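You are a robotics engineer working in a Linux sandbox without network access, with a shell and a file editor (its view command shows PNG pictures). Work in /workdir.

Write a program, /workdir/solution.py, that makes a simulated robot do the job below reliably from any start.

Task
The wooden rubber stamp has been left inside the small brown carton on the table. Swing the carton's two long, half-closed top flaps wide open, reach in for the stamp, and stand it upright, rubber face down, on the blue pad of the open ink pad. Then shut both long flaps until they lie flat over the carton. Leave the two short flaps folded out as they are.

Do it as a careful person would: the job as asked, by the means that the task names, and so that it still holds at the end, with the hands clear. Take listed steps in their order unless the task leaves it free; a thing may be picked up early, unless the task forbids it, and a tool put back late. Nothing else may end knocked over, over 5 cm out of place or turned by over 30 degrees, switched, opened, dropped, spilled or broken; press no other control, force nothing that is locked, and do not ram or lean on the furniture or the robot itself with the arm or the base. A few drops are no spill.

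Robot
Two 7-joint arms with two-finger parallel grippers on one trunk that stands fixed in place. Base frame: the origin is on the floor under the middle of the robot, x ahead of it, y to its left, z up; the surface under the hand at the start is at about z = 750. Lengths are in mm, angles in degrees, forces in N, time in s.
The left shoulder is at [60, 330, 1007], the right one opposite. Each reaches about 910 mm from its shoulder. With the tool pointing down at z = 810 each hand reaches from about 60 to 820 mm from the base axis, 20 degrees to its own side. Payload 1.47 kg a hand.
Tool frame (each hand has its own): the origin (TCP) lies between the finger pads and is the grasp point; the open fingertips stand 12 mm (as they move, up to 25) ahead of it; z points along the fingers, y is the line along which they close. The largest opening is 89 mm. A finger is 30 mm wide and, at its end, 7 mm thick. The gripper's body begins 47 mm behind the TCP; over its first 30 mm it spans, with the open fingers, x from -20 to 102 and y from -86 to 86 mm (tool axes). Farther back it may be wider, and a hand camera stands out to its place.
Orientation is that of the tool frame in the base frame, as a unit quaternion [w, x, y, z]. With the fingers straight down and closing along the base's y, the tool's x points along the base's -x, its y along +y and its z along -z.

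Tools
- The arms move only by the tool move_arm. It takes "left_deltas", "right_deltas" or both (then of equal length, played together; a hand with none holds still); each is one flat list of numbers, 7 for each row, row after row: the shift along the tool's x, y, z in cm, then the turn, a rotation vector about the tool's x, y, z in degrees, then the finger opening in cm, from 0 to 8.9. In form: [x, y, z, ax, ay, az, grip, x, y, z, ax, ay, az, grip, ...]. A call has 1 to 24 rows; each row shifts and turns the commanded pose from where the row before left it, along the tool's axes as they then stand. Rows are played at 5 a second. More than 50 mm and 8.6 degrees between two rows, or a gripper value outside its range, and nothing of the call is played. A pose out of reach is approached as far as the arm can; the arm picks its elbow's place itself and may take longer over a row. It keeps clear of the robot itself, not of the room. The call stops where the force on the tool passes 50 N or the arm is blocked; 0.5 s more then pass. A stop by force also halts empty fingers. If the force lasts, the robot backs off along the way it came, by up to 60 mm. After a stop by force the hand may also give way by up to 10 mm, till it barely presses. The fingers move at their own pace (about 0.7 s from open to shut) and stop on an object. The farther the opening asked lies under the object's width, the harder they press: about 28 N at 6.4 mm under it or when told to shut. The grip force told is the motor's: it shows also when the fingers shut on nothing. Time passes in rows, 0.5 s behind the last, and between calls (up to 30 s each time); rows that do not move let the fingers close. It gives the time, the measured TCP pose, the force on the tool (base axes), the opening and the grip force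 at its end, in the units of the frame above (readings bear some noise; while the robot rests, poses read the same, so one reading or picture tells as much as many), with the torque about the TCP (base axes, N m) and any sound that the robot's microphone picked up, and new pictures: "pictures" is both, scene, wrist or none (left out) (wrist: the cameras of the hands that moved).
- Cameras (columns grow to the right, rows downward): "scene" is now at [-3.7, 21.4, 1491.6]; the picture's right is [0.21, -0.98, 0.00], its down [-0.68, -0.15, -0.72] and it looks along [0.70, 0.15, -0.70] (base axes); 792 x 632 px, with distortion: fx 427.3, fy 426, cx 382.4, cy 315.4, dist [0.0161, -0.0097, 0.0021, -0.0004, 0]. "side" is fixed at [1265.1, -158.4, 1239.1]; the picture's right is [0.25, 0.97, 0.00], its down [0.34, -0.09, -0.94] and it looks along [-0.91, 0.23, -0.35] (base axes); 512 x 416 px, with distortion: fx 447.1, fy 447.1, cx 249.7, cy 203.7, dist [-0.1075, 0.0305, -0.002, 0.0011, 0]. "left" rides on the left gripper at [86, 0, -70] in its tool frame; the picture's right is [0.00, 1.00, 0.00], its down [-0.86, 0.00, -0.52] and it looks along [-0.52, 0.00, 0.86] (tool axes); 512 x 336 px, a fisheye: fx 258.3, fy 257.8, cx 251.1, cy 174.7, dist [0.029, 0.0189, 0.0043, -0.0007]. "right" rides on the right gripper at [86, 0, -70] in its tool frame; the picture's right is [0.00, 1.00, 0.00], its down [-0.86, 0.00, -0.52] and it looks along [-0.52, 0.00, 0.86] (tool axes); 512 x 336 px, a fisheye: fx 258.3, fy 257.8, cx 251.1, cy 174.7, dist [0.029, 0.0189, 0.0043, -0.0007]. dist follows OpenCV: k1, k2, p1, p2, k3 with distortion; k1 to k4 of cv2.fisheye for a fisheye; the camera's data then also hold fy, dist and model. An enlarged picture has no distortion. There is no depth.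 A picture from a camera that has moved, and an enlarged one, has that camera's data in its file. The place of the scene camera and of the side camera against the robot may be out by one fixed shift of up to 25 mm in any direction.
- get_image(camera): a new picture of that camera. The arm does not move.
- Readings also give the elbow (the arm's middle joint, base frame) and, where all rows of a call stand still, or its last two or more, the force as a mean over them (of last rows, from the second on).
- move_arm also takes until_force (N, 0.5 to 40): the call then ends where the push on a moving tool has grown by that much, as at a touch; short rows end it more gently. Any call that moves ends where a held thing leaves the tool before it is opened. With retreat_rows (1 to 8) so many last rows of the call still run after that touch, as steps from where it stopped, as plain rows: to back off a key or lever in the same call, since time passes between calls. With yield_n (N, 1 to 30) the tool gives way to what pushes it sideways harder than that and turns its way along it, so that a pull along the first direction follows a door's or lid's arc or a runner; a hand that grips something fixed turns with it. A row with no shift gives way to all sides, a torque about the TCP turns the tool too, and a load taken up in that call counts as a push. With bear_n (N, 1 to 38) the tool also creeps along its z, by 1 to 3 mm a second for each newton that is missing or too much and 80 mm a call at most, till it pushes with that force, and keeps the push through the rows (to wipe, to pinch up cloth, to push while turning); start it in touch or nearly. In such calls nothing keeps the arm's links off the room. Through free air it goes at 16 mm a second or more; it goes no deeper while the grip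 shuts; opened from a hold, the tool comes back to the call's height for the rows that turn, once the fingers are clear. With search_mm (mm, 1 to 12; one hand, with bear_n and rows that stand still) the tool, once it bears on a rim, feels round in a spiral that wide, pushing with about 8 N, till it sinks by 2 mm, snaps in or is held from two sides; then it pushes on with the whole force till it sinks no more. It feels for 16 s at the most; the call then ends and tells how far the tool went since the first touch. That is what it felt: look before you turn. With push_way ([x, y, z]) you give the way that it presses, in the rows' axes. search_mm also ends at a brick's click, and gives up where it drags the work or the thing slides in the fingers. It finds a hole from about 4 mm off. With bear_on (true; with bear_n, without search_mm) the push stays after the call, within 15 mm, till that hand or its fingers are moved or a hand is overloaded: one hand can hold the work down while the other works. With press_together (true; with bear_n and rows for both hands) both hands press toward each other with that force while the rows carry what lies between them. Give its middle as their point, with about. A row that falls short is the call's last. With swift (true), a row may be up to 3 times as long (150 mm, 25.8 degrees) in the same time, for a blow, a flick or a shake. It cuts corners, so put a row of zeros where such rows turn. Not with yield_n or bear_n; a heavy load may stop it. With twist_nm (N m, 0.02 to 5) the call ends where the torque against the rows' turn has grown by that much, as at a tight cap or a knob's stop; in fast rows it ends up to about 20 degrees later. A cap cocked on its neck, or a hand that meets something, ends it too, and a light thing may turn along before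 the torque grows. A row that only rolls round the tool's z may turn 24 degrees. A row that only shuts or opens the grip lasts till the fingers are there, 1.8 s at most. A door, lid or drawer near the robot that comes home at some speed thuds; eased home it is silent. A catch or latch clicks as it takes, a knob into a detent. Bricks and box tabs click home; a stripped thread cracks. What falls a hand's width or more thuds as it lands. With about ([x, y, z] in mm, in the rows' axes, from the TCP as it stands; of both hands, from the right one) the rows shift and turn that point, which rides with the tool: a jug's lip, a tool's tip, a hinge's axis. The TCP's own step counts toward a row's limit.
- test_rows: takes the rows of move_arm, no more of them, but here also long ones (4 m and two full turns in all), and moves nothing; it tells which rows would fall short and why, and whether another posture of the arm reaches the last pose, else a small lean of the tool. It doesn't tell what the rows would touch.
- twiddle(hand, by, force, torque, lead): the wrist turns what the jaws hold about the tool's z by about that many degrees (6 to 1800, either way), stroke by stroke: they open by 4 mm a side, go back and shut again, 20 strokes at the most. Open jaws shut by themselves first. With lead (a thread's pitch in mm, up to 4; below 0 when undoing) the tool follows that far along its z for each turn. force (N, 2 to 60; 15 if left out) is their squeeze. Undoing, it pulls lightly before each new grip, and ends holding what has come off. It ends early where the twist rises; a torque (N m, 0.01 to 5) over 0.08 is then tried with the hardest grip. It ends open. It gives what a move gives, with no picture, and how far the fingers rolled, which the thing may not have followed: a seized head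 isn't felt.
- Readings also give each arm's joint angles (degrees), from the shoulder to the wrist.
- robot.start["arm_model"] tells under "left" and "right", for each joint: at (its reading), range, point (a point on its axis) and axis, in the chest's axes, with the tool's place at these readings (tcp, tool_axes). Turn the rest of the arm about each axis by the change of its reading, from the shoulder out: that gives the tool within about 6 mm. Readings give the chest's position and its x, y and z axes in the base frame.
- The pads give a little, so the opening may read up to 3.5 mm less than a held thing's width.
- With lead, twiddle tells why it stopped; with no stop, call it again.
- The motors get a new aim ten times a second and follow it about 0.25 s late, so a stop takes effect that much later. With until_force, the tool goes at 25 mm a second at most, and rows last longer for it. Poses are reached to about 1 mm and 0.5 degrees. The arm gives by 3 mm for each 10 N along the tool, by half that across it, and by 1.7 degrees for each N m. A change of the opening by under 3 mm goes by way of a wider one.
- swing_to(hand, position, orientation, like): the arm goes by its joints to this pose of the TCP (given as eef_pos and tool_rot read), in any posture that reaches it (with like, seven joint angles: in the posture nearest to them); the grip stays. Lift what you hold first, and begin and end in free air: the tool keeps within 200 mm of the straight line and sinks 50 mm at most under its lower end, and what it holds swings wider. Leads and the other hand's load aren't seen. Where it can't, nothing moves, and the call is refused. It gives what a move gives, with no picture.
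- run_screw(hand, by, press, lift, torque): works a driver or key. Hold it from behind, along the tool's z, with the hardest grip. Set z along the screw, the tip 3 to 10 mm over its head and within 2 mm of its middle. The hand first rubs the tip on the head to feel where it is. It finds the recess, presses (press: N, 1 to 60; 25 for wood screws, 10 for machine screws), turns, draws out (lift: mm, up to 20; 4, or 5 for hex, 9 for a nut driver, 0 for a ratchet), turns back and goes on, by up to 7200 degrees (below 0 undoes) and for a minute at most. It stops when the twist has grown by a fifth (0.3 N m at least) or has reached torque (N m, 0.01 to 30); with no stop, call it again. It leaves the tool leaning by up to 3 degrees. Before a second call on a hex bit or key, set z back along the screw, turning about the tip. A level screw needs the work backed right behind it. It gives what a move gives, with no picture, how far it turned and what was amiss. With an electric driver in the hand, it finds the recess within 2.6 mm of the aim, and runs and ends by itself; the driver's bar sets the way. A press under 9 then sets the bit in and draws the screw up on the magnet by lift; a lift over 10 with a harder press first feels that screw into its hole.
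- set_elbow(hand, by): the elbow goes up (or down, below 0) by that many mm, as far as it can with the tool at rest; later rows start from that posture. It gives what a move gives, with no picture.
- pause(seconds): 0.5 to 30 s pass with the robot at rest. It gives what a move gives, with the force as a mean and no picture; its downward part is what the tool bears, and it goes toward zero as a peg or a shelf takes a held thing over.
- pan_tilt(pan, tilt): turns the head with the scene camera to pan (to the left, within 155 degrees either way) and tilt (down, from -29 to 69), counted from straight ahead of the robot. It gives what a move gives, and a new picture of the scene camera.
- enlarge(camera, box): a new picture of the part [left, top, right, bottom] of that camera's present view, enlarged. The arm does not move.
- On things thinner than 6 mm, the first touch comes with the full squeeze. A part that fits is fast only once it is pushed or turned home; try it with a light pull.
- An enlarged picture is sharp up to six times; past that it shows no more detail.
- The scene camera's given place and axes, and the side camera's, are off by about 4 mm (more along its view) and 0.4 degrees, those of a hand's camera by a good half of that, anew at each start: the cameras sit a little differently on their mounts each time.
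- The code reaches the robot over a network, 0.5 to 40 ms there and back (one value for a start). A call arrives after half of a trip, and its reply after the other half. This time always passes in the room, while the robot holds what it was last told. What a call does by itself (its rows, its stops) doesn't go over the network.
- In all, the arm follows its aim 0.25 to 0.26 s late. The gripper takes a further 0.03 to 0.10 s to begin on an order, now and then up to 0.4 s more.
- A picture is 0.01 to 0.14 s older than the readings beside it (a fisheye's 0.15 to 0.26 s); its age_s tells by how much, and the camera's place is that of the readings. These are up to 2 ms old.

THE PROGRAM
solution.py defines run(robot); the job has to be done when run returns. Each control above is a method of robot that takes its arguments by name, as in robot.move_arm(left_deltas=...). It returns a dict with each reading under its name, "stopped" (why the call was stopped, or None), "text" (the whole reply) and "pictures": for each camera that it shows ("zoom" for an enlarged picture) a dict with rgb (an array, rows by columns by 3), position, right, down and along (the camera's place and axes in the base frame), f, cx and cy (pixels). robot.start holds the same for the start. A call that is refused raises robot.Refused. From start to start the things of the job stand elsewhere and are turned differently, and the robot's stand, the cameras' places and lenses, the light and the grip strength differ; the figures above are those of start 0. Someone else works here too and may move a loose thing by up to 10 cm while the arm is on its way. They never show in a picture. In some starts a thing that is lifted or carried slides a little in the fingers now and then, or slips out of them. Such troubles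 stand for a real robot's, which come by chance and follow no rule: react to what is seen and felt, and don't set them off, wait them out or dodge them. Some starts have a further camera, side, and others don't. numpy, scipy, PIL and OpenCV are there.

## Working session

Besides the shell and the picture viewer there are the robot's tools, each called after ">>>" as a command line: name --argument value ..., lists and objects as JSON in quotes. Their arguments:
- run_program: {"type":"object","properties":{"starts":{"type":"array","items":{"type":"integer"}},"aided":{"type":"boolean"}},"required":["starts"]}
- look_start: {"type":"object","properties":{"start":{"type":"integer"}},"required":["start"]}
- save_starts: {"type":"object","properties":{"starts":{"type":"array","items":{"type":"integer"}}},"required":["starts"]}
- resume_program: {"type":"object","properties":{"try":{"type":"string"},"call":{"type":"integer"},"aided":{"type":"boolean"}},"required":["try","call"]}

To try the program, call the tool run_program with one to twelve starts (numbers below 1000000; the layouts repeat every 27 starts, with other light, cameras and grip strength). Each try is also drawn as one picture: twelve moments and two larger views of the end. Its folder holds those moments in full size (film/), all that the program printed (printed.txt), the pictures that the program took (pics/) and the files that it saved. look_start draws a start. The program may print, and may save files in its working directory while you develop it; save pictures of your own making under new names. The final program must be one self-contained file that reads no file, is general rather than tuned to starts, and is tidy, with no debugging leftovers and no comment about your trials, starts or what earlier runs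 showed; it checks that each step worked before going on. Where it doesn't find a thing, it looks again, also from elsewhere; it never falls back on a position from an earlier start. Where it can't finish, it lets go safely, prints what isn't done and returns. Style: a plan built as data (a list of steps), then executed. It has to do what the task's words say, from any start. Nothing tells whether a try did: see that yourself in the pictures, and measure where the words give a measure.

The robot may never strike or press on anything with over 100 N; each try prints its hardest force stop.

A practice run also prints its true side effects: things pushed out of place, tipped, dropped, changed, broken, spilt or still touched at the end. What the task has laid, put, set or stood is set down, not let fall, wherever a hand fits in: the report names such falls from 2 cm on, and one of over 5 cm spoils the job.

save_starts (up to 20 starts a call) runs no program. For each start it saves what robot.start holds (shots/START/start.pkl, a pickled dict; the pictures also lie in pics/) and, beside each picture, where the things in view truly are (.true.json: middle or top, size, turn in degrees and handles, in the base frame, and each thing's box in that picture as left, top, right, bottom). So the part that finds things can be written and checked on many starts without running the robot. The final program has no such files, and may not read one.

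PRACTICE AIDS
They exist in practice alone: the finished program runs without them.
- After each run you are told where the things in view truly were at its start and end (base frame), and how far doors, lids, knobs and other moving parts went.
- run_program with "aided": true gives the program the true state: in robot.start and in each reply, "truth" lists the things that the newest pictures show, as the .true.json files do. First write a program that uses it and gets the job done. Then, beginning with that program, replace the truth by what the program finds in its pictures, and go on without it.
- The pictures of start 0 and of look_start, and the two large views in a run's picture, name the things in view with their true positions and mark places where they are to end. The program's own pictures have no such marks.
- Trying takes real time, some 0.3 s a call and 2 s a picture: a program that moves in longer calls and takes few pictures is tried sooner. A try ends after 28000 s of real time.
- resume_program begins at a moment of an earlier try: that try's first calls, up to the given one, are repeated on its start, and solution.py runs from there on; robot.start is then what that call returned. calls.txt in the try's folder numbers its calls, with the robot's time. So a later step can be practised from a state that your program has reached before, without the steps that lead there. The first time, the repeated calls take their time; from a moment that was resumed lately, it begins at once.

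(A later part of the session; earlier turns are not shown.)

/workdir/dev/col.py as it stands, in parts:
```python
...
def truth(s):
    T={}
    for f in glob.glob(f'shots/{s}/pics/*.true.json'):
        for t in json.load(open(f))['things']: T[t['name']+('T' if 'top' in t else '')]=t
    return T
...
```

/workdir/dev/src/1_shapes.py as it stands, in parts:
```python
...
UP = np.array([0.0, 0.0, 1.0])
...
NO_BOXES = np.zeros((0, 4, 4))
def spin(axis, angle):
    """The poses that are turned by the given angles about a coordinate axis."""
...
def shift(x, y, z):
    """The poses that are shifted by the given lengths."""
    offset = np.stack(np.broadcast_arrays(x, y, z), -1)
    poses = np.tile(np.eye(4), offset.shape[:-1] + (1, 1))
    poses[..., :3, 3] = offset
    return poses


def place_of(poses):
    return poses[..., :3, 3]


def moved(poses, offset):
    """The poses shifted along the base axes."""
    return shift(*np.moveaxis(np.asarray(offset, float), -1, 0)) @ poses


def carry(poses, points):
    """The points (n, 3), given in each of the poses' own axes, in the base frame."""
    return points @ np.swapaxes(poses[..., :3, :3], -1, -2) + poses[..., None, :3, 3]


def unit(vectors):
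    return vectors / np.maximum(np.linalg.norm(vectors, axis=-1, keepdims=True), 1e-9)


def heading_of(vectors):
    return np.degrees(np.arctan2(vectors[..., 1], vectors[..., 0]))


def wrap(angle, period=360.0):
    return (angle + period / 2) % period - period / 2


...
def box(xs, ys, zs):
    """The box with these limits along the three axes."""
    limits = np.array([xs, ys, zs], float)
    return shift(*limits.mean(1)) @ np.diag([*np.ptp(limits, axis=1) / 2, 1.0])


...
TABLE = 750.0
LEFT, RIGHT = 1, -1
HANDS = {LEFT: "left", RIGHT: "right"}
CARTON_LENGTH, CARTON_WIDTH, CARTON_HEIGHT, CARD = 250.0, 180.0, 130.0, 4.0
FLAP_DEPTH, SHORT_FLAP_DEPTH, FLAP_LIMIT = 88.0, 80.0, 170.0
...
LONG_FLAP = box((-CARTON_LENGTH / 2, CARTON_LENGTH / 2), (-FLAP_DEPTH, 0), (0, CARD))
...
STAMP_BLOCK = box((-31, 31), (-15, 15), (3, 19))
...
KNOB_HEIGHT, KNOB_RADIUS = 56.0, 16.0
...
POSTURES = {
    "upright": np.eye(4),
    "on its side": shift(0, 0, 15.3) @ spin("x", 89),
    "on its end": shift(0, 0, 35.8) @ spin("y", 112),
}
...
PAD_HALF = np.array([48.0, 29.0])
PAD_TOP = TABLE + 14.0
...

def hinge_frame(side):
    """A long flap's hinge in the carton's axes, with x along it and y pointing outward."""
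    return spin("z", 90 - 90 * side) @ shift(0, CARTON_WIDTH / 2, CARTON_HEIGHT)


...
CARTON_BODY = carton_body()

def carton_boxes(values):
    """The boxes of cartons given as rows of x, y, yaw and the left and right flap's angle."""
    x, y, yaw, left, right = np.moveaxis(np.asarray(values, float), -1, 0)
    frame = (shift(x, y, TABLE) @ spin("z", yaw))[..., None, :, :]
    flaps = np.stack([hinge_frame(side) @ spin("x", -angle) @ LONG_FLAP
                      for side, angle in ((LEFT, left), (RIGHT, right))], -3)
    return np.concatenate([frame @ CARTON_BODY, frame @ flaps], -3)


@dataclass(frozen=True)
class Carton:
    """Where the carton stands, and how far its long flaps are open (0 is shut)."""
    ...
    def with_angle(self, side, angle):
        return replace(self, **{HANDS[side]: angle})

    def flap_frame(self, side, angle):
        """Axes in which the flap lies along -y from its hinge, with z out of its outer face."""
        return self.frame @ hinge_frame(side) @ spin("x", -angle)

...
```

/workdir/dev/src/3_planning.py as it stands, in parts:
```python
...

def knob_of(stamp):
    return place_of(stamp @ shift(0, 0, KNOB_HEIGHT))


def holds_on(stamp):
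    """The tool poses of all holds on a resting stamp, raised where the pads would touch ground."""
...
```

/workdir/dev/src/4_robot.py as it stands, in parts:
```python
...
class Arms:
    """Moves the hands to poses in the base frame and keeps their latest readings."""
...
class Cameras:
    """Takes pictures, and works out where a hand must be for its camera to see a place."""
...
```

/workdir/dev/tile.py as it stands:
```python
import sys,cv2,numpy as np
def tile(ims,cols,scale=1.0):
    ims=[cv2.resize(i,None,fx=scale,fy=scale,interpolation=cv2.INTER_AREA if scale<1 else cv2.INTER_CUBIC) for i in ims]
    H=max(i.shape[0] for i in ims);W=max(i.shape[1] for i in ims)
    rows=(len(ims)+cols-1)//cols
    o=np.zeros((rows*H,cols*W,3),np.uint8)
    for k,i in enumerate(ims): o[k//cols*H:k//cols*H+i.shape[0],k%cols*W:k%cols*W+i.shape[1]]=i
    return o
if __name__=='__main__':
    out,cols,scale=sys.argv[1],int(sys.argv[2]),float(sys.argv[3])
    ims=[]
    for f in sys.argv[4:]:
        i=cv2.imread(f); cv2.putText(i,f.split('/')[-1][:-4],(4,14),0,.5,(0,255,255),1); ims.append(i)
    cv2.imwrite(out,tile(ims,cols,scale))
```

```bash
cd /workdir && df -h . | tail -1 && python3 dev/tile.py dev/t.png 3 1 runs/006_start0/pics/0{15,17,20,24,27,29}_left.png && cat runs/008_start8/pics/008_zoom.json && cat runs/008_start8/log.txt | head -60 | cut -c1-400
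```

```text
/dev/vda        252G  1.7G   80G   3% /
{"position": [468.3, 249.5, 1203.7], "right": [-0.2591, -0.9659, -0.0011], "down": [-0.9657, 0.259, 0.0217], "along": [-0.0207, 0.0066, -0.9998], "f": 349.2, "cx": 258.2, "cy": 265.8, "age_s": 0.188}--- swing
clock: 3.5
left_eef_pos: [430.1, 260.4, 1099.9]
left_tool_rot: [0.032, 0.958, -0.125, 0.256]
left_ft_force: [-0.1, -0.3, 0.2]
left_torque: [-0.01, -0.01, -0.02]
left_gripper_width: 88.7
left_grip_force: 0.1
left_joint angles: [21.3, -44.0, -8.9, 142.7, -7.0, 51.0, 1.3]
left_elbow: [-96.0, 399.8, 1252.7]
right_eef_pos: [331.0, -624.9, 1123.2]
right_tool_rot: [0.0, 0.0, 1.0, 0.0]
right_ft_force: [0.7, 0.9, 0.6]
right_torque: [0.0, 0.0, 0.0]
right_gripper_width: 88.7
right_grip_force: 0.1
right_joint angles: [-39.9, -14.2, -6.4, 106.0, -1.6, 88.1, 134.0]
right_elbow: [40.7, -323.0, 1302.1]
chest position: [0.0, 0.0, 1007.1]
chest axes: [[1.0, 0.0, -0.0001], [0.0, 1.0, -0.0001], [0.0001, 0.0001, 1.0]]
head pan, tilt: [15.6, 43.6]
--- swing
clock: 6.8
left_eef_pos: [430.0, 260.1, 1100.0]
left_tool_rot: [0.032, 0.958, -0.126, 0.256]
left_ft_force: [0.1, -0.3, -0.2]
left_torque: [-0.03, -0.03, 0.0]
left_gripper_width: 88.7
left_grip_force: 0.0
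left_joint angles: [21.3, -43.9, -8.9, 142.7, -7.0, 51.0, 1.3]
left_elbow: [-96.0, 399.8, 1252.7]
right_eef_pos: [429.9, -259.6, 1100.3]
right_tool_rot: [-0.035, 0.958, 0.127, 0.256]
right_ft_force: [-0.5, 0.0, 0.1]
right_torque: [0.02, -0.01, 0.0]
right_gripper_width: 88.7
right_grip_force: 0.2
right_joint angles: [21.4, -43.9, -9.0, 142.6, -6.7, 51.1, 0.9]
right_elbow: [-88.1, -398.4, 1251.6]
chest position: [-0.1, -0.1, 1007.1]
chest axes: [[1.0, 0.0, 0.0], [0.0, 1.0, 0.0], [0.0, 0.0, 1.0]]
head pan, tilt: [15.6, 43.6]
--- test
every row is in reach
--- keys
['stopped', 'text', 'every row is in reach', 'truth', 'pictures']
--- test
every row is in reach
--- keys
{'stopped': None, 'text': 'every row is in reach', 'every row is in reach': '', 'truth': [{'name': 'small carton front flap', 'centre': [650.0, -149.0, 911.0], 'handles': [[650.0, -125.0, 935.0]], 'moves': 'turns', 'axis': [1.0, 0.0, 0.0], 'pivot': [650.0, -180.0, 880.0], 'now': 42.0, 'shut_open': [0.0, 170.0]}, {'name': 'small carton back flap', 'centre': [650.0, -31.0, 911.0], 'handles': [[650.0
--- test
left hand would fall short: row 2 (row 2: joint 7 at its end (1 is at the shoulder); short by 0.0 mm and 109.0 degrees; another posture of the arm reaches the last pose)
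--- zoom
{'position': array([ 468.4,  249.6, 1203.7]), 'right': array([-0.3, -1. , -0. ]), 'down': array([-1. ,  0.3,  0. ]), 'along': array([-0.,  0., -1.]), 'f': 378.9, 'cx': -72.9, 'cy': 456.3, 'age_s': 0.214, 'rgb': (512, 512, 3)}
--- zoom
{'position': array([ 468.3,  249.5, 1203.7]), 'right': array([-0.3, -1. , -0. ]), 'down': array([-1. ,  0.3,  0. ]), 'along': array([-0.,  0., -1.]), 'f': 349.2, 'cx': 258.2, 'cy': 265.8, 'age_s': 0.188, 'rgb': (512, 512, 3)}
--- zoom
{'position': array([  -4.3,   27.3, 1492.9]), 'right': array([ 0.3, -1. ,  0. ]), 'down': array([-0.7, -0.2, -0.7]), 'along': array([ 0.7,  0.2, -0.7]), 'f': 1049.8, 'cx': 340.4, 'cy': 302.2, 'age_s': 0.045, 'rgb': (632, 792, 3)}
--- img
{'position': array([ 468.4,  249.5, 1203.7]), 'right': array([-0.3, -1. , -0. ]), 'down': array([-1. ,  0.3,  0. ]), 'along': array([-0.,  0., -1.]), 'f': 258.3, 'cx': 251.1, 'cy': 174.7, 'fy': 257.8, 'dist': array([ 0.,  0.,  0., -0.]), 'model': 'fisheye', 'age_s': 0.194, 'rgb': (336, 512, 3)}['stopped', 'text', 'taken', 'truth', 'pictures']
```

View /workdir/dev/t.png

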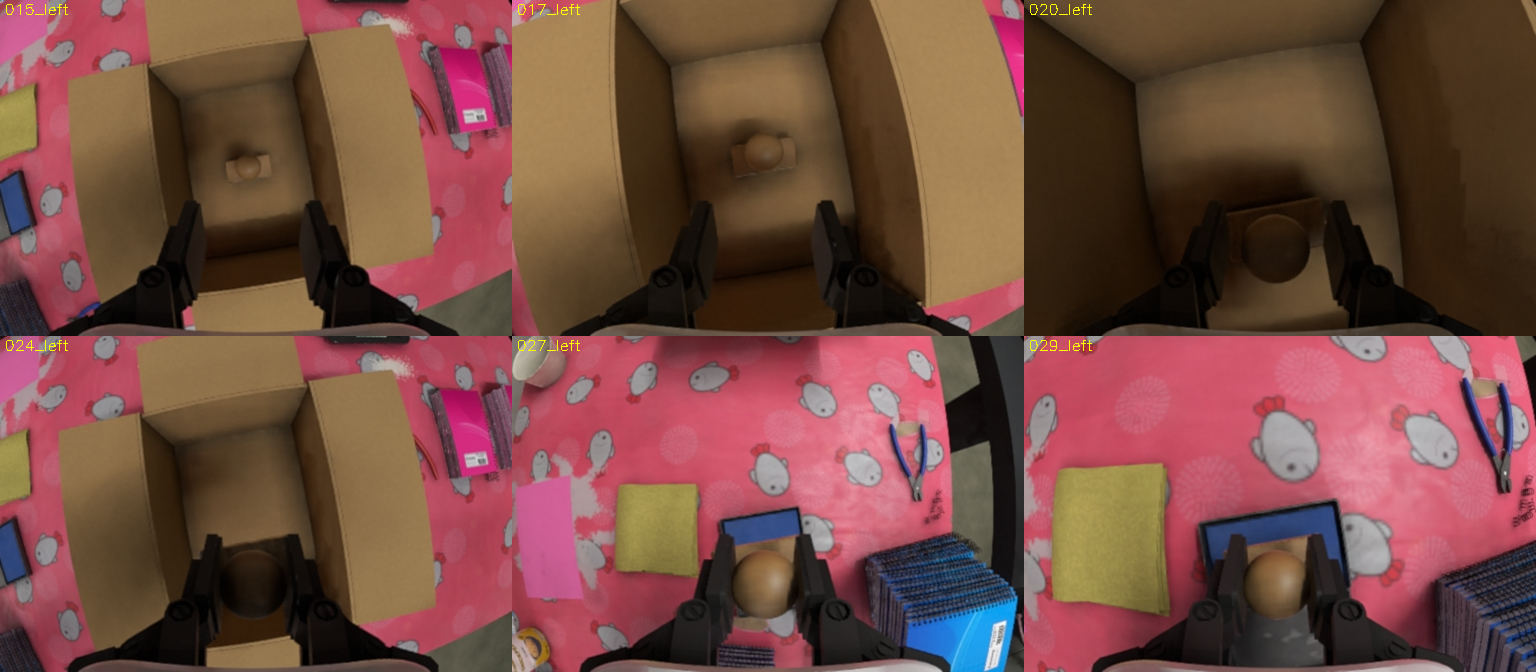

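```bash
cd /workdir && cat > dev/src/2_vision.py <<'EOF'
# ---------------------------------------------------------------------------------------------
# Vision: colours tell roughly where a thing is, and its edges tell exactly

# Each colour's hue, how far it may stray from that, and its least strength.
COLOURS = {"cloth": (5, 27, 0.22), "card": (-60, 28, 0.22), "blue": (122, 38, 0.28)}
WORK_AREA = ((250.0, 1000.0), (-700.0, 700.0))


def edge_strokes(boxes, spacing):
    """Short strokes along the edges of boxes; each two rows are the ends of one stroke."""
    strokes = []
    for shape, axis in product(boxes, range(3)):
        count = int(2 * np.linalg.norm(shape[:3, axis]) / spacing)
        ends = [(2 * (k + end) / count - 1, a, b)
                for a, b, k, end in product((-1, 1), (-1, 1), range(count), (0.45, 0.55))]
        strokes.append(carry(shape, np.roll(np.reshape(ends, (-1, 3)), axis, 1)))
    return np.concatenate(strokes)


def in_sight(eye, points, boxes):
    """Which points (..., n, 3) are not hidden from the eye by the boxes (..., m, 4, 4)."""
    into = np.linalg.inv(boxes)
    start = carry(into, eye[None])
    ray = carry(into, points[..., None, :, :]) - start + 1e-9
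    near, far = (-np.sign(ray) - start) / ray, (np.sign(ray) - start) / ray
    inside = far.min(-1).clip(0, 1) - near.max(-1).clip(0, 1)
    return inside.max(-2) * np.linalg.norm(points - eye, axis=-1) < 1.0


def lattice(xs, ys, step):
    """The points of a grid in the plane z = 0, as an array of columns, rows and coordinates."""
    x, y = np.meshgrid(np.arange(xs[0], xs[1] + 1e-6, step), np.arange(ys[0], ys[1] + 1e-6, step),
                       indexing="ij")
    return np.stack([x, y, np.zeros_like(x)], -1)


def climb(score, values, steps):
    """Tries all steps up and down from the values, and goes on while the score rises."""
    moves = np.array(list(product(*[(0, -step, step) if step else (0,) for step in steps])))
    for _ in range(8):
        best = score(values + moves).argmax()
        if best == 0:
            break
        values = values + moves[best]
    return values


def peaks(scores, count, spacing):
    """The indices of the highest local maxima of a map."""
    tops = np.argwhere(scores == ndimage.maximum_filter(scores, 2 * spacing + 1))
    return [tuple(top) for top in tops[np.argsort(-scores[tuple(tops.T)])[:count]]]


class View:
    """A picture with its camera, and with the boxes of the hands that hide parts of it."""

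    def __init__(self, picture, hands):
        self.picture, self.hands, self.edge_maps = picture, hands, {}
        self.size = np.array(picture["rgb"].shape[1::-1])
        self.pose = shift(*picture["position"])
        self.pose[:3, :3] = np.column_stack([picture[axis] for axis in ("right", "down", "along")])
        self.eye = place_of(self.pose)

    def project(self, points):
        """The pixels of points; far outside the picture for those that the lens can't show."""
        x, y, z = np.moveaxis((points - self.eye) @ self.pose[:3, :3], -1, 0)
        lens = self.picture
        aside = np.hypot(x, y) + 1e-9
        if lens.get("model") == "fisheye":
            angle, widest = np.arctan2(aside, z), 1.4
            bent = angle * np.polyval([*lens["dist"][::-1], 1], angle ** 2) / aside
            a, b = x * bent, y * bent
        else:
            angle, widest = np.arctan2(aside, z), 1.05
            a, b = x / z.clip(1e-3), y / z.clip(1e-3)
            if "dist" in lens:
                k1, k2, p1, p2, k3 = lens["dist"]
                square = (a * a + b * b).clip(0, 4)
                bent = np.polyval([k3, k2, k1, 1], square) + 2 * (p1 * b + p2 * a)
                a, b = a * bent + p2 * square, b * bent + p1 * square
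        pixels = np.stack([lens["f"] * a + lens["cx"],
                           lens.get("fy", lens["f"]) * b + lens["cy"]], -1)
        return np.where(angle[..., None] < widest, pixels, -1e4)

    def scale_at(self, point):
        """The pixels for each mm of a thing at that point."""
        return self.picture["f"] / np.linalg.norm(point - self.eye)

    @staticmethod
    def sample(image, pixels):
        """The image's values at the pixels, and zero outside it."""
        flat = pixels.reshape(-1, 2).astype(np.float32)
        block = np.resize(flat, (len(flat) // 1000 + 1, 1000, 2))
        values = cv2.remap(image, block, None, cv2.INTER_LINEAR)
        return values.reshape(-1, *image.shape[2:])[:len(flat)].reshape(
            pixels.shape[:-1] + image.shape[2:])

    @cached_property
    def unhidden(self):
        """A mask of the picture without its border and without the hands."""
        mask = np.zeros(self.size[::-1], np.float32)
        mask[3:-3, 3:-3] = 1
        skin = np.array(list(product(np.linspace(-1, 1, 7), repeat=3)))
        for part in self.hands:
            pixels = self.project(carry(part, skin))
            pixels = pixels[pixels[:, 0] > -1e4]
            holds_eye = np.abs(carry(np.linalg.inv(part), self.eye[None])).max() < 1.2
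            if len(pixels) > 2 and not holds_eye:
                cv2.fillConvexPoly(mask, cv2.convexHull(pixels.round().astype(np.int32)), 0)
        return mask

    def shades(self, blur, floor):
        """The brightness, redness and blueness of each pixel, as logarithms."""
        smooth = cv2.GaussianBlur(self.picture["rgb"].astype(np.float32), (0, 0), blur)
        red, green, blue = np.moveaxis(np.log(smooth + floor), -1, 0)
        return np.stack([(red + green + blue) / 3, red - green, blue - green], -1)

    @cached_property
    def masks(self):
        """For each colour a mask of the pixels that have it."""
        shades = self.shades(1.0, 4)
        hue, strength = heading_of(shades[..., 1:]), np.linalg.norm(shades[..., 1:], axis=-1)
        masks = {name: (np.abs(wrap(hue - middle)) < stray) & (strength > least)
                 for name, (middle, stray, least) in COLOURS.items()}
        masks["dark"] = shades[..., 0] < np.median(shades[..., 0][self.unhidden > 0]) - 0.55
        masks["seen"] = True
        return {name: self.unhidden * mask for name, mask in masks.items()}

    def shows(self, colour, points):
        """For each point, 1 where the picture has that colour there and else 0."""
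        return self.sample(self.masks[colour], self.project(points))

    def edges(self, blur):
        """For each pixel the squared slopes of the shades, in units of the picture's grain."""
        blur = round(2 ** (round(2 * np.log2(max(blur, 0.8))) / 2), 2)
        if blur not in self.edge_maps:
            down, right = np.gradient(self.shades(blur, 12) * np.float32([1, 0.8, 0.8]), axis=(0, 1))
            tensor = np.stack([right * right, right * down, down * down], -1).sum(-2)
            grain = np.median((tensor[..., 0] + tensor[..., 2])[self.unhidden > 0])
            self.edge_maps[blur] = np.dstack([tensor / (6 * grain + 1e-9), self.unhidden])
        return self.edge_maps[blur]

    def support(self, strokes, blur):
        """For each stroke how well an edge runs along it (0 to 1), and whether it can be seen."""
        pixels = self.project(strokes)
        first, second = pixels[..., ::2, :], pixels[..., 1::2, :]
        u, v = np.moveaxis(unit(second - first), -1, 0)
        edges = self.edges(blur * self.scale_at(strokes.reshape(-1, 3).mean(0)))
        xx, xy, yy, seen = np.moveaxis(self.sample(edges, (first + second) / 2), -1, 0)
        along = (xx * u * u + 2 * xy * u * v + yy * v * v).clip(0)
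        strength = (np.sqrt((xx + yy - along).clip(0)) - 1.5 * np.sqrt(along)).clip(0)
        return strength / (strength + 1), seen


class Model:
    """A thing whose outline can be laid over pictures for any values of its free quantities."""

    def boxes(self, values):
        raise NotImplementedError

    def strokes(self, values, eye):
        raise NotImplementedError

    def visible(self, view, values, screens):
        """Which strokes neither the thing itself nor the screens hide."""
        points = self.strokes(values, view.eye)[..., ::2, :]
        boxes = self.boxes(values)
        screens = np.broadcast_to(screens, boxes.shape[:-3] + screens.shape)
        return in_sight(view.eye, points, np.concatenate([boxes, screens], -3))

    def evidence(self, views, values, blur, screens=NO_BOXES, visible=None):
        """The summed support of all strokes that can be seen, and their number."""
        total = count = 0.0
        for k, view in enumerate(views):
            support, seen = view.support(self.strokes(values, view.eye), blur)
            seen = seen * (visible[k] if visible else self.visible(view, values, screens))
            total, count = total + (support * seen).sum(-1), count + seen.sum(-1)
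        return total, count

    def quality(self, views, values, blur, screens=NO_BOXES):
        total, count = self.evidence(views, values, blur, screens)
        return total / (count + 5)

    def refine(self, views, values, steps, blurs, screens=NO_BOXES):
        """Fits the values to ever finer edges; the steps are those for a blur of 1 mm."""
        for blur in blurs:
            visible = [self.visible(view, values, screens) for view in views]

            def score(trials):
                total, count = self.evidence(views, trials, blur, visible=visible)
                return total - 0.15 * count

            for share in (1.0, 0.4):
                values = climb(score, values, np.array(steps) * blur * share)
        return values


class CartonModel(Model):
    """The values are those of a Carton."""
    BODY, FLAP = edge_strokes(CARTON_BODY, 16), edge_strokes([LONG_FLAP], 12)
    FLAP_FACE = lattice((-100, 100), (-78, -18), 20).reshape(-1, 3)

    def boxes(self, values):
        return carton_boxes(values)

    def strokes(self, values, eye):
        frame, *flaps = carton_frames(values)
        return np.concatenate([carry(frame, self.BODY), *(carry(f, self.FLAP) for f in flaps)], -2)

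    def scan_flap(self, views, carton, flap):
        """The carton with the angle of one flap that explains the pictures best."""
        angles = np.arange(0, FLAP_LIMIT + 1, 2.5)
        trials = np.array([carton.with_angle(flap, angle).values for angle in angles])
        total, count = self.evidence(views, trials, 1.5)
        face = carry(carton.flap_frame(flap, angles), self.FLAP_FACE)
        see_through = sum(view.shows("cloth", face).sum(-1) for view in views)
        return carton.with_angle(flap, angles[(total - 0.25 * count - see_through).argmax()])


def spot_carton(views, carton, reach):
    """Roughly where, within reach of its last place, a carton with such flaps is."""
    def cardness(points):
        cloth = np.max([view.shows("cloth", points) for view in views], 0)
        return np.max([view.shows("card", points) for view in views], 0) * (1 - cloth) - cloth

    step, levels = 10.0, TABLE + np.array([10.0, 65.0, 125.0])
    ground = lattice(*[(at - reach - 250, at + reach + 250) for at in (carton.x, carton.y)], step)
    maps = [cardness(ground + level * UP).astype(np.float32) for level in levels]
    patch = lattice((-250, 250), (-250, 250), step)
    flaps_out = [FLAP_DEPTH * max(0, -np.cos(np.radians(carton.angle(side)))) for side in HANDS]
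    found = []
    for yaw in np.arange(-45, 46, 7.5) + carton.yaw:
        u, v, _ = np.moveaxis(carry(spin("z", -yaw), patch), -1, 0)
        along, across = np.abs(u) < CARTON_LENGTH / 2, np.abs(v) < CARTON_WIDTH / 2
        top = (across & (np.abs(u) < CARTON_LENGTH / 2 + SHORT_FLAP_DEPTH)
               | along & (v < CARTON_WIDTH / 2 + flaps_out[0]) & (-v < CARTON_WIDTH / 2 + flaps_out[1]))
        scores = 0
        for shape, level in zip((along & across, along & across, top), maps):
            rim = ndimage.binary_dilation(shape, iterations=4) & ~shape
            template = (shape / shape.sum() - 0.5 * rim / rim.sum()).astype(np.float32)
            scores = scores + cv2.matchTemplate(level, template, cv2.TM_CCORR) / len(levels)
        cell = np.unravel_index(scores.argmax(), scores.shape)
        x, y = np.array(cell) * step - reach + (carton.x, carton.y)
        found.append((scores.max(), replace(carton, x=x, y=y, yaw=yaw)))
    score, carton = max(found, key=lambda entry: entry[0])
    return carton if score > 0.6 else None


def fit_carton(views, carton, flaps):
    """The carton's exact place and the angles of the given flaps, or None if it isn't seen."""
    model = CartonModel()
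    carton = spot_carton(views, carton, 130)
    if carton is None:
        return None
    for blurs in ((8, 4, 2), (2, 1.2)):
        carton = Carton(*model.refine(views, carton.values, (1, 1, 0.4, 0, 0), blurs))
        for flap in flaps:
            carton = model.scan_flap(views, carton, flap)
    return carton if model.quality(views, carton.values, 1.5) > 0.2 else None


class PadModel(Model):
    """The values are x, y and yaw."""
    STROKES = edge_strokes([box(*np.outer(PAD_HALF, (-1, 1)), (0, 0))], 6)
    AREA = lattice((-68, 68), (-48, 48), 4).reshape(-1, 3)
    BEYOND = (np.abs(AREA[:, :2]) - PAD_HALF).max(1)

    @staticmethod
    def pose(values):
        x, y, yaw = np.moveaxis(values, -1, 0)
        return shift(x, y, PAD_TOP) @ spin("z", yaw)

    def boxes(self, values):
        return np.zeros(values.shape[:-1] + (0, 4, 4))

    def strokes(self, values, eye):
        return carry(self.pose(values), self.STROKES)

    def visible(self, view, values, screens):
        return np.ones(len(self.STROKES) // 2, bool)

    def likeness(self, view, values, screens):
        """How much a place looks like a blue rectangle of the pad's size with a dark rim."""
        points = carry(self.pose(values), self.AREA)
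        clear = view.shows("seen", points) * in_sight(view.eye, points, screens)
        blue, dark = view.shows("blue", points), view.shows("dark", points)

        def share(mask, zone):
            return (mask * clear)[..., zone].sum(-1) / (clear[..., zone].sum(-1) + 0.1 * zone.sum())

        return (share(blue, self.BEYOND < -2) - 2 * share(blue, self.BEYOND > 6)
                + 0.3 * share(dark * (1 - blue), np.abs(self.BEYOND - 3) < 2.5))


def spot_pads(view, area, screens):
    """The places in the area that look most like the ink pad, with their scores."""
    model, step = PadModel(), 4.0
    ground = lattice(*area, step) + PAD_TOP * UP
    blue = view.shows("blue", ground).astype(np.float32)
    blobs = ndimage.gaussian_filter(blue, 18 / step) - ndimage.gaussian_filter(blue, 50 / step)
    found = []
    for cell in peaks(blobs, 5, 8):
        if blobs[cell] > 0.1:
            score = partial(model.likeness, view, screens=screens)
            trials = np.array([(*ground[cell][:2], yaw) for yaw in range(0, 180, 30)])
            starts = trials[np.argsort(-score(trials))[:2]]
            for values in starts:
                for steps in ((8, 8, 12), (3, 3, 4)):
                    values = climb(score, values, steps)
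                found.append((float(score(values)), values))
    return sorted(found, key=lambda entry: -entry[0])


def fit_pad(view, near, reach, screens):
    """The exact pose of the ink pad within reach of a point, or None if it isn't seen there."""
    found = spot_pads(view, [(at - reach, at + reach) for at in near[:2]], screens)
    if not found or found[0][0] < 0.65:
        return None
    model = PadModel()
    return model.pose(model.refine([view], found[0][1], (1, 1, 1.5), (1.5, 0.8)))


class StampModel(Model):
    """The values are a shift of the knob and turns about it, in the given axes, from a pose."""
    STROKES = edge_strokes([STAMP_BLOCK], 5)
    RING = np.radians(np.arange(0, 360, 10).repeat(2) + np.tile((-1, 1), 36))

    def __init__(self, stamp, axes=np.eye(4)):
        self.axes = moved(axes, knob_of(stamp) - place_of(axes))
        self.local = np.linalg.inv(self.axes) @ stamp

    def pose(self, values):
        x, y, z, roll, pitch, yaw = np.moveaxis(values, -1, 0)
        return (self.axes @ shift(x, y, z) @ spin("x", roll) @ spin("y", pitch) @ spin("z", yaw)
                @ self.local)

    @classmethod
    def ring(cls, knobs, eye):
        """Strokes round the outline that knobs at these places show to the eye."""
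        ray = unit(knobs - eye)
        first = unit(np.cross(ray, (0.3, 0.9, 0.3)))
        spokes = (first[..., None, :] * np.cos(cls.RING)[:, None]
                  + np.cross(ray, first)[..., None, :] * np.sin(cls.RING)[:, None])
        return knobs[..., None, :] + KNOB_RADIUS * spokes

    def boxes(self, values):
        knob = box((-12, 12), (-12, 12), (KNOB_HEIGHT - 12, KNOB_HEIGHT + 12))
        return self.pose(values)[..., None, :, :] @ np.array([STAMP_BLOCK, knob])

    def strokes(self, values, eye):
        pose = self.pose(values)
        return np.concatenate([carry(pose, self.STROKES), self.ring(knob_of(pose), eye)], -2)


def find_stamp(views, grounds, screens):
    """The pose of a stamp that rests on one of the grounds (frame, half sizes), or None."""
    view, step, found = views[0], 2.5, []
    turns = np.zeros((36, 6))
    turns[:, 5] = np.arange(0, 360, 10)
    for (frame, half), posture in product(grounds, POSTURES.values()):
        knob = knob_of(posture)
        places = carry(frame, lattice(*np.outer(half, (-1, 1)), step) + knob[2] * UP)
        support, seen = view.support(StampModel.ring(places, view.eye), 1.2)
        for cell in peaks((support * seen).mean(-1), 5, 4):
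            stamp = frame @ posture
            model = StampModel(moved(stamp, places[cell] - knob_of(stamp)), frame)
            values = turns[model.quality(views, turns, 1.8, screens).argmax()]
            values = model.refine(views, values, (1, 0, 0, 0, 0, 2), (1.5,), screens)
            found.append((model.quality(views, values, 1.0, screens), model, values))
    fits = []
    for _, model, values in sorted(found, key=lambda entry: -entry[0])[:6]:
        values = model.refine(views, values, (1, 1, 0, 0, 0, 2), (1.2, 0.6), screens)
        fits.append((model.quality(views, values, 0.7, screens), model.pose(values)))
    quality, stamp = max(fits, key=lambda entry: entry[0])
    return stamp if quality > 0.3 else None


def fit_held_stamp(views, stamp, tool):
    """The stamp's pose between the fingers, where it may have slid and turned, or None."""
    model = StampModel(stamp, tool)
    values = model.refine(views, np.zeros(6), (1, 0, 1, 1.5, 1.5, 1.5), (3, 1.5, 0.7))
    return model.pose(values) if model.quality(views, values, 0.7) > 0.25 else None


class HeightMap:
    """How high the things on the table are at most: space through which cloth is seen is free."""
    STEP = 10.0

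    def __init__(self, views, known):
        self.ground = lattice(*WORK_AREA, self.STEP)
        levels = TABLE + np.arange(0, 230, 10)
        space = self.ground[:, :, None] + levels[:, None] * UP
        free = np.max([view.shows("cloth", space) for view in views], 0) > 0.5
        self.bare = free[..., 0]
        free[..., -1] = True
        tops = np.where(known(self.ground), TABLE, levels[free.argmax(-1)])
        tops = ndimage.grey_opening(np.where(tops < TABLE + 45, TABLE, tops), 3)
        self.tops = ndimage.grey_dilation(tops, 3)

    def at(self, points):
        cells = ((points[..., :2] - self.ground[0, 0, :2]) / self.STEP).round().astype(int)
        cells = cells.clip(0, np.array(self.tops.shape) - 1)
        return self.tops[cells[..., 0], cells[..., 1]]


EOF
python3 - <<'EOF'
import re
p='/workdir/dev/src/1_shapes.py'
s=open(p).read()
old=s[s.index('def carton_boxes(values):'):s.index('@dataclass(frozen=True)\nclass Carton')]
new='''def carton_frames(values):
    """The axes of body, left flap and right flap, for rows of x, y, yaw and the flaps' angles."""
    x, y, yaw, left, right = np.moveaxis(np.asarray(values, float), -1, 0)
    frame = shift(x, y, TABLE) @ spin("z", yaw)
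    return frame, *(frame @ hinge_frame(side) @ spin("x", -angle)
                    for side, angle in ((LEFT, left), (RIGHT, right)))


def carton_boxes(values):
    frame, *flaps = carton_frames(values)
    return np.concatenate([frame[..., None, :, :] @ CARTON_BODY, np.stack(flaps, -3) @ LONG_FLAP], -3)


'''
s=s.replace(old,new)
s=s.replace('''def hinge_frame(side):''','''def knob_of(stamp):
    return place_of(stamp @ shift(0, 0, KNOB_HEIGHT))


def hinge_frame(side):''')
open(p,'w').write(s)
p='/workdir/dev/src/3_planning.py'
s=open(p).read()
s=s.replace('''def knob_of(stamp):
    return place_of(stamp @ shift(0, 0, KNOB_HEIGHT))


''','')
open(p,'w').write(s)
EOF
cat > dev/build.py <<'EOF'
"""python3 dev/build.py [aid|log] : writes solution.py (with the dev aid appended if asked) and dev/lib.py"""
import sys,glob
src=''.join(open(f).read() for f in sorted(glob.glob('/workdir/dev/src/[0-9]_*.py')))
open('/workdir/dev/lib.py','w').write(src)
if len(sys.argv)>1 and sys.argv[1]!='lib':
    src+='\n\nMODE=%r\n'%sys.argv[1]+open('/workdir/dev/aid.py').read()
if len(sys.argv)<2 or sys.argv[1]!='lib':
    open('/workdir/solution.py','w').write(src)
print(len(src.splitlines()),'lines')
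EOF
python3 dev/build.py lib && cd dev && python3 -c "import lib"
```

```text
1012 lines
```

```bash
cd /workdir && cat > dev/t_start.py <<'EOF'
import sys,pickle,time,glob
sys.path.insert(0,'dev')
from col import truth
from lib import *
np.set_printoptions(precision=1,suppress=True,linewidth=200)
class R: pass
def load(s):
    r=R(); r.start=pickle.load(open(f'shots/{s}/start.pkl','rb')); arms=Arms(r); cams=Cameras(r,arms)
    T=truth(s); c=T['rubber stamp']['centre']
    carton=Carton(c[0],c[1],0,42,42)
    p=T['ink padT']; pad=shift(*p['top'])@spin('z',p['yaw'])
    return cams,carton,pad
STARTS=sorted(map(int,[p.split('/')[1] for p in glob.glob('shots/*')]))
if __name__=='__main__':
  for s in STARTS:
    cams,carton,pad=load(s)
    views=[v for k,v in cams.first.items() if k!='side']
    t=time.time()
    c=spot_carton(views,Carton(600,0,0,42,42),400)
    t1=time.time()
    found=sorted([(round(sc,2),k,v) for k,view in cams.first.items() for sc,v in spot_pads(view,WORK_AREA,carton.boxes)],key=lambda e:-e[0])
    print(s,c and (c.values-carton.values)[:3],'%.1f %.1f'%(t1-t,time.time()-t1),[(sc,k,int(np.linalg.norm(v[:2]-pad[:2,3]))) for sc,k,v in found[:8:2]])
EOF
python3 dev/t_start.py
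```

```text
Still running in the background as job /tmp/bash_jobs.1000/45fb607c9e40 (pid 1885).
```

```bash
cat /tmp/bash_jobs.1000/45fb607c9e40/stdout /tmp/bash_jobs.1000/45fb607c9e40/stderr; top -bn1 | head -12
```

```text
0 [0. 0. 0.] 0.4 15.9 [(1.07, 'scene', 11), (1.03, 'left', 10), (0.98, 'right', 1), (0.93, 'side', 23)]
1 [0. 0. 0.] 0.3 15.7 [(0.99, 'left', 2), (0.98, 'right', 7), (0.95, 'side', 9), (0.88, 'scene', 10)]
2 [10.  0.  0.] 0.3 11.1 [(1.02, 'left', 3), (1.01, 'scene', 12), (0.97, 'right', 5), (0.95, 'side', 21)]
3 [0. 0. 0.] 0.3 17.4 [(1.06, 'left', 2), (0.94, 'scene', 3), (0.89, 'side', 28), (0.87, 'side', 25)]
4 [0. 0. 0.] 0.3 15.0 [(1.04, 'left', 3), (0.98, 'scene', 5), (0.97, 'right', 3), (0.96, 'side', 27)]
5 [10.  0.  0.] 0.3 14.0 [(1.02, 'left', 6), (0.97, 'side', 11), (0.85, 'right', 3), (0.82, 'scene', 20)]
6 [ 10. -10.   0.] 0.4 15.5 [(0.99, 'left', 7), (0.96, 'right', 7), (0.83, 'side', 19), (0.81, 'scene', 18)]
7 [10.  0.  0.] 0.3 17.0 [(1.04, 'left', 5), (0.97, 'scene', 3), (0.93, 'right', 6), (0.91, 'side', 17)]
8 [0. 0. 0.] 0.3 11.2 [(0.97, 'side', 18), (0.9, 'left', 11), (0.51, 'side', 463), (0.5, 'scene', 184)]
9 [0. 0. 0.] 0.4 13.8 [(0.97, 'scene', 3), (0.96, 'left', 3), (0.88, 'side', 19), (0.48, 'scene', 508)]
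10 [0. 0. 0.] 0.5 13.5 [(1.04, 'left', 8), (1.03, 'side', 5), (0.96, 'right', 15), (0.94, 'scene', 20)]
11 [ 10. -10.   0.] 0.3 16.3 [(1.12, 'right', 3), (1.1, 'left', 3), (0.94, 'side', 29), (0.77, 'scene', 22)]
12 [10.  0.  0.] 0.5 15.9 [(1.07, 'left', 6), (1.05, 'side', 16), (1.02, 'right', 10), (0.99, 'scene', 21)]
13 [ 10. -10.   0.] 0.3 16.1 [(1.03, 'right', 5), (1.0, 'left', 4), (0.96, 'scene', 18), (0.96, 'side', 14)]
14 [ 10. -10.   0.] 0.4 15.3 [(0.94, 'left', 5), (0.92, 'right', 2), (0.91, 'scene', 12), (0.91, 'side', 22)]
15 [10.  0.  0.] 0.3 16.8 [(1.0, 'left', 1), (0.93, 'scene', 13), (0.9, 'right', 10), (0.88, 'side', 15)]
16 [0. 0. 0.] 0.3 22.4 [(1.1, 'right', 4), (1.0, 'left', 7), (0.96, 'side', 26), (0.95, 'scene', 12)]
17 [10.  0.  0.] 0.3 13.6 [(1.03, 'left', 7), (1.01, 'side', 8), (1.0, 'scene', 12), (0.98, 'right', 5)]
18 [10.  0.  0.] 0.3 13.4 [(1.01, 'left', 3), (0.95, 'right', 1), (0.94, 'scene', 9), (0.89, 'side', 21)]
19 [ 10. -10.   0.] 0.3 15.2 [(1.01, 'left', 3), (0.99, 'side', 7), (0.95, 'right', 9), (0.9, 'scene', 20)]
20 [0. 0. 0.] 0.3 18.3 [(1.06, 'left', 3), (1.02, 'side', 5), (0.8, 'right', 8), (0.65, 'left', 528)]
21 [0. 0. 0.] 0.3 13.7 [(0.96, 'left', 7), (0.92, 'scene', 18), (0.9, 'side', 22), (0.83, 'right', 11)]
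22 [10.  0.  0.] 0.3 14.3 [(1.08, 'left', 2), (1.04, 'right', 4), (0.93, 'scene', 20), (0.89, 'side', 34)]
23 [ 10. -10.   0.] 0.3 17.8 [(1.07, 'left', 3), (1.04, 'right', 5), (1.03, 'side', 7), (1.02, 'scene', 11)]
24 [ 10. -10.   0.] 0.3 15.0 [(1.01, 'scene', 5), (1.0, 'left', 2), (0.96, 'right', 8), (0.78, 'left', 693)]
25 [0. 0. 0.] 0.4 16.5 [(1.03, 'scene', 5), (1.0, 'left', 4), (0.96, 'right', 5), (0.92, 'side', 22)]
26 [0. 0. 0.] 0.3 14.1 [(1.04, 'left', 8), (1.0, 'scene', 14), (0.97, 'right', 5), (0.95, 'side', 10)]
35 [  0. -10.   0.] 0.3 14.8 [(1.04, 'right', 7), (0.98, 'scene', 7), (0.96, 'left', 7), (0.89, 'side', 24)]
42 [ 10. -10.   0.] 0.3 18.0 [(0.98, 'left', 3), (0.95, 'scene', 12), (0.9, 'side', 17), (0.86, 'right', 2)]
43 [10.  0.  0.] 0.3 17.2 [(1.03, 'right', 4), (1.02, 'side', 12), (1.01, 'left', 4), (0.97, 'scene', 9)]
45 [0. 0. 0.] 0.3 15.9 [(0.98, 'right', 3), (0.96, 'left', 4), (0.94, 'side', 12), (0.9, 'scene', 7)]
49 [10.  0.  0.] 0.3 14.8 [(1.01, 'right', 6), (1.01, 'left', 5), (0.98, 'scene', 9), (0.74, 'side', 42)]
62 [  0. -10.   0.] 0.3 15.1 [(1.12, 'scene', 2), (1.06, 'left', 8), (0.98, 'right', 14), (0.91, 'side', 27)]
777 [0. 0. 0.] 0.3 12.9 [(0.93, 'side', 12), (0.92, 'scene', 10), (0.92, 'left', 4), (0.88, 'right', 3)]
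1008 [0. 0. 0.] 0.3 14.4 [(1.02, 'left', 7), (0.94, 'side', 24), (0.93, 'scene', 9), (0.54, 'scene', 534)]
1015 [ 10. -10.   0.] 0.3 17.4 [(1.02, 'right', 4), (0.99, 'scene', 6), (0.99, 'left', 7), (0.93, 'side', 19)]
500016 [0. 0. 0.] 0.3 13.9 [(0.96, 'scene', 1), (0.96, 'left', 10), (0.94, 'side', 11), (0.82, 'right', 7)]
top - 19:30:47 up 57 min,  0 users,  load average: 0.97, 0.90, 0.51
Tasks: 71 total, 1 running, 70 sleep, 0 d-sleep, 0 stopped, 0 zombie
%Cpu(s):  2.2 us,  4.4 sy,  0.0 ni, 88.9 id,  2.2 wa,  0.0 hi,  2.2 si,  0.0 st 
MiB Mem :   3987.2 total,   3725.5 free,    291.0 used,    187.4 buff/cache     
MiB Swap:      0.0 total,      0.0 free,      0.0 used.   3696.3 avail Mem 

  PID USER      PR  NI    VIRT    RES    SHR S  %CPU  %MEM     TIME+ COMMAND
  441 root      20   0   22440  16716   5536 S   4.9   0.4   0:51.35 python3.13
    1 root      10 -10   67552  13164   9976 S   0.0   0.3   0:15.68 process_a+
    2 root      20   0       0      0      0 S   0.0   0.0   0:00.00 kthreadd
    3 root      20   0       0      0      0 S   0.0   0.0   0:00.00 pool_work+
    4 root       0 -20       0      0      0 I   0.0   0.0   0:00.00 kworker/R+
```

```bash
cd /workdir && python3 - <<'EOF'
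p='/workdir/dev/src/2_vision.py'
s=open(p).read()
def rep(a,b):
    global s
    assert s.count(a)==1,(s.count(a),a)
    s=s.replace(a,b)
rep('''    into = np.linalg.inv(boxes)
    start = carry(into, eye[None])
    ray = carry(into, points[..., None, :, :]) - start + 1e-9
    near, far = (-np.sign(ray) - start) / ray, (np.sign(ray) - start) / ray
    inside = far.min(-1).clip(0, 1) - near.max(-1).clip(0, 1)
    return inside.max(-2) * np.linalg.norm(points - eye, axis=-1) < 1.0
''','''    into = np.linalg.inv(boxes).astype(np.float32)
    rays = np.swapaxes(points - eye, -1, -2).astype(np.float32)
    pace = 1 / (into[..., :3, :3] @ rays[..., None, :, :] + 1e-7)
    middle = -(into @ np.float32([*eye, 1]))[..., :3, None] * pace
    enter, leave = (middle - np.abs(pace)).max(-2), (middle + np.abs(pace)).min(-2)
    inside = leave.clip(0, 1) - enter.clip(0, 1)
    return inside.max(-2, initial=0) * np.linalg.norm(rays, axis=-2) < 1.0
''')
rep('''    def visible(self, view, values, screens):
        return np.ones(len(self.STROKES) // 2, bool)

    def likeness(self, view, values, screens):
        """How much a place looks like a blue rectangle of the pad's size with a dark rim."""
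        points = carry(self.pose(values), self.AREA)
        clear = view.shows("seen", points) * in_sight(view.eye, points, screens)
        blue, dark = view.shows("blue", points), view.shows("dark", points)

        def share(mask, zone):
            return (mask * clear)[..., zone].sum(-1) / (clear[..., zone].sum(-1) + 0.1 * zone.sum())

        return (share(blue, self.BEYOND < -2) - 2 * share(blue, self.BEYOND > 6)
                + 0.3 * share(dark * (1 - blue), np.abs(self.BEYOND - 3) < 2.5))


def spot_pads(view, area, screens):
''','''    def likeness(self, view, values):
        """How much a place looks like a blue rectangle of the pad's size with a dark rim."""
        pixels = view.project(carry(self.pose(values), self.AREA))
        seen, blue, dark = (view.sample(mask, pixels)
                            for mask in (view.unhidden, view.masks["blue"], view.masks["dark"]))

        def share(mask, zone):
            return mask[..., zone].sum(-1) / (seen[..., zone].sum(-1) + 0.1 * zone.sum())

        return (share(blue, self.BEYOND < -2) - 2 * share(blue, self.BEYOND > 6)
                + 0.3 * share(dark * (1 - blue), np.abs(self.BEYOND - 3) < 2.5))


def spot_pads(view, area):
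''')
rep('score = partial(model.likeness, view, screens=screens)','score = partial(model.likeness, view)')
rep('def fit_pad(view, near, reach, screens):','def fit_pad(view, near, reach):')
rep('for at in near[:2]], screens)','for at in near[:2]])')
rep('''        masks["seen"] = True
''','')
rep('''    """A picture with its camera, and with the boxes of the hands that hide parts of it."""

    def __init__(self, picture, hands):
        self.picture, self.hands, self.edge_maps = picture, hands, {}
''','''    """A picture with its camera, and with the boxes that stand in the foreground."""

    def __init__(self, picture, foreground):
        self.picture, self.foreground, self.edge_maps = picture, foreground, {}
''')
rep('''    def project(self, points):''','''    def past(self, boxes):
        """The same view with more boxes in the foreground."""
        return View(self.picture, np.concatenate([self.foreground, boxes]))

    def project(self, points):''')
rep('without its border and without the hands','without its border and its foreground')
rep('for part in self.hands:','for part in self.foreground:')
rep('''            angle, widest = np.arctan2(aside, z), 1.4
            bent = angle * np.polyval([*lens["dist"][::-1], 1], angle ** 2) / aside
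            a, b = x * bent, y * bent
        else:
            angle, widest = np.arctan2(aside, z), 1.05
            a, b = x / z.clip(1e-3), y / z.clip(1e-3)
''','''            angle = np.arctan2(aside, z)
            bent = angle * np.polyval([*lens["dist"][::-1], 1], angle ** 2) / aside
            a, b, shown = x * bent, y * bent, angle < 1.4
        else:
            a, b, shown = x / z.clip(1e-3), y / z.clip(1e-3), aside < 1.8 * z
''')
rep('np.where(angle[..., None] < widest, pixels, -1e4)','np.where(shown[..., None], pixels, -1e4)')
rep('aside = np.hypot(x, y) + 1e-9','aside = np.sqrt(x * x + y * y) + 1e-9')
open(p,'w').write(s)
EOF
python3 dev/build.py lib
cat > dev/t_plan.py <<'EOF'
from t_start import *
from tile import tile
ims=[]
for s in list(map(int,sys.argv[1:])) or range(27):
    cams,carton,pad=load(s)
    views=[v for k,v in cams.first.items() if k!='side']
    t=time.time()
    found=[spot_pads(v.past(carton.boxes),WORK_AREA) for v in views]
    t1=time.time()
    def known(p):
        l=carry(np.linalg.inv(carton.frame),p)
        return (np.abs(l[...,0])<230)&(np.abs(l[...,1])<130)
    hm=HeightMap(views,known)
    im=cv2.applyColorMap(((hm.tops-750)).clip(0,255).astype(np.uint8),cv2.COLORMAP_JET); im[hm.bare&(hm.tops<760)]=(60,60,60)
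    c=((pad[:2,3]-hm.ground[0,0,:2])/10).astype(int); im[c[0]-1:c[0]+2,c[1]-1:c[1]+2]=255
    im=cv2.resize(im[::-1,::-1],None,fx=2.6,fy=2.6,interpolation=0); cv2.putText(im,str(s),(4,14),0,.5,(255,255,255),1); ims.append(im)
    print(s,'%.1f %.1f'%(t1-t,time.time()-t1),flush=True)
cv2.imwrite('dev/t.png',tile(ims,4))
EOF
python3 dev/t_plan.py 0 1 2 3 4 5 6 7 8 9 10 11 12 13 14 15
```

```text
1012 lines
0 1.4 0.4
1 1.1 0.4
2 1.0 0.3
3 1.1 0.4
4 1.0 0.4
5 0.9 0.4
6 1.0 0.3
7 1.0 0.4
8 0.9 0.4
9 0.9 0.3
10 1.0 0.4
11 1.0 0.4
12 1.1 0.4
13 1.0 0.4
14 0.9 0.4
15 1.1 0.4
```

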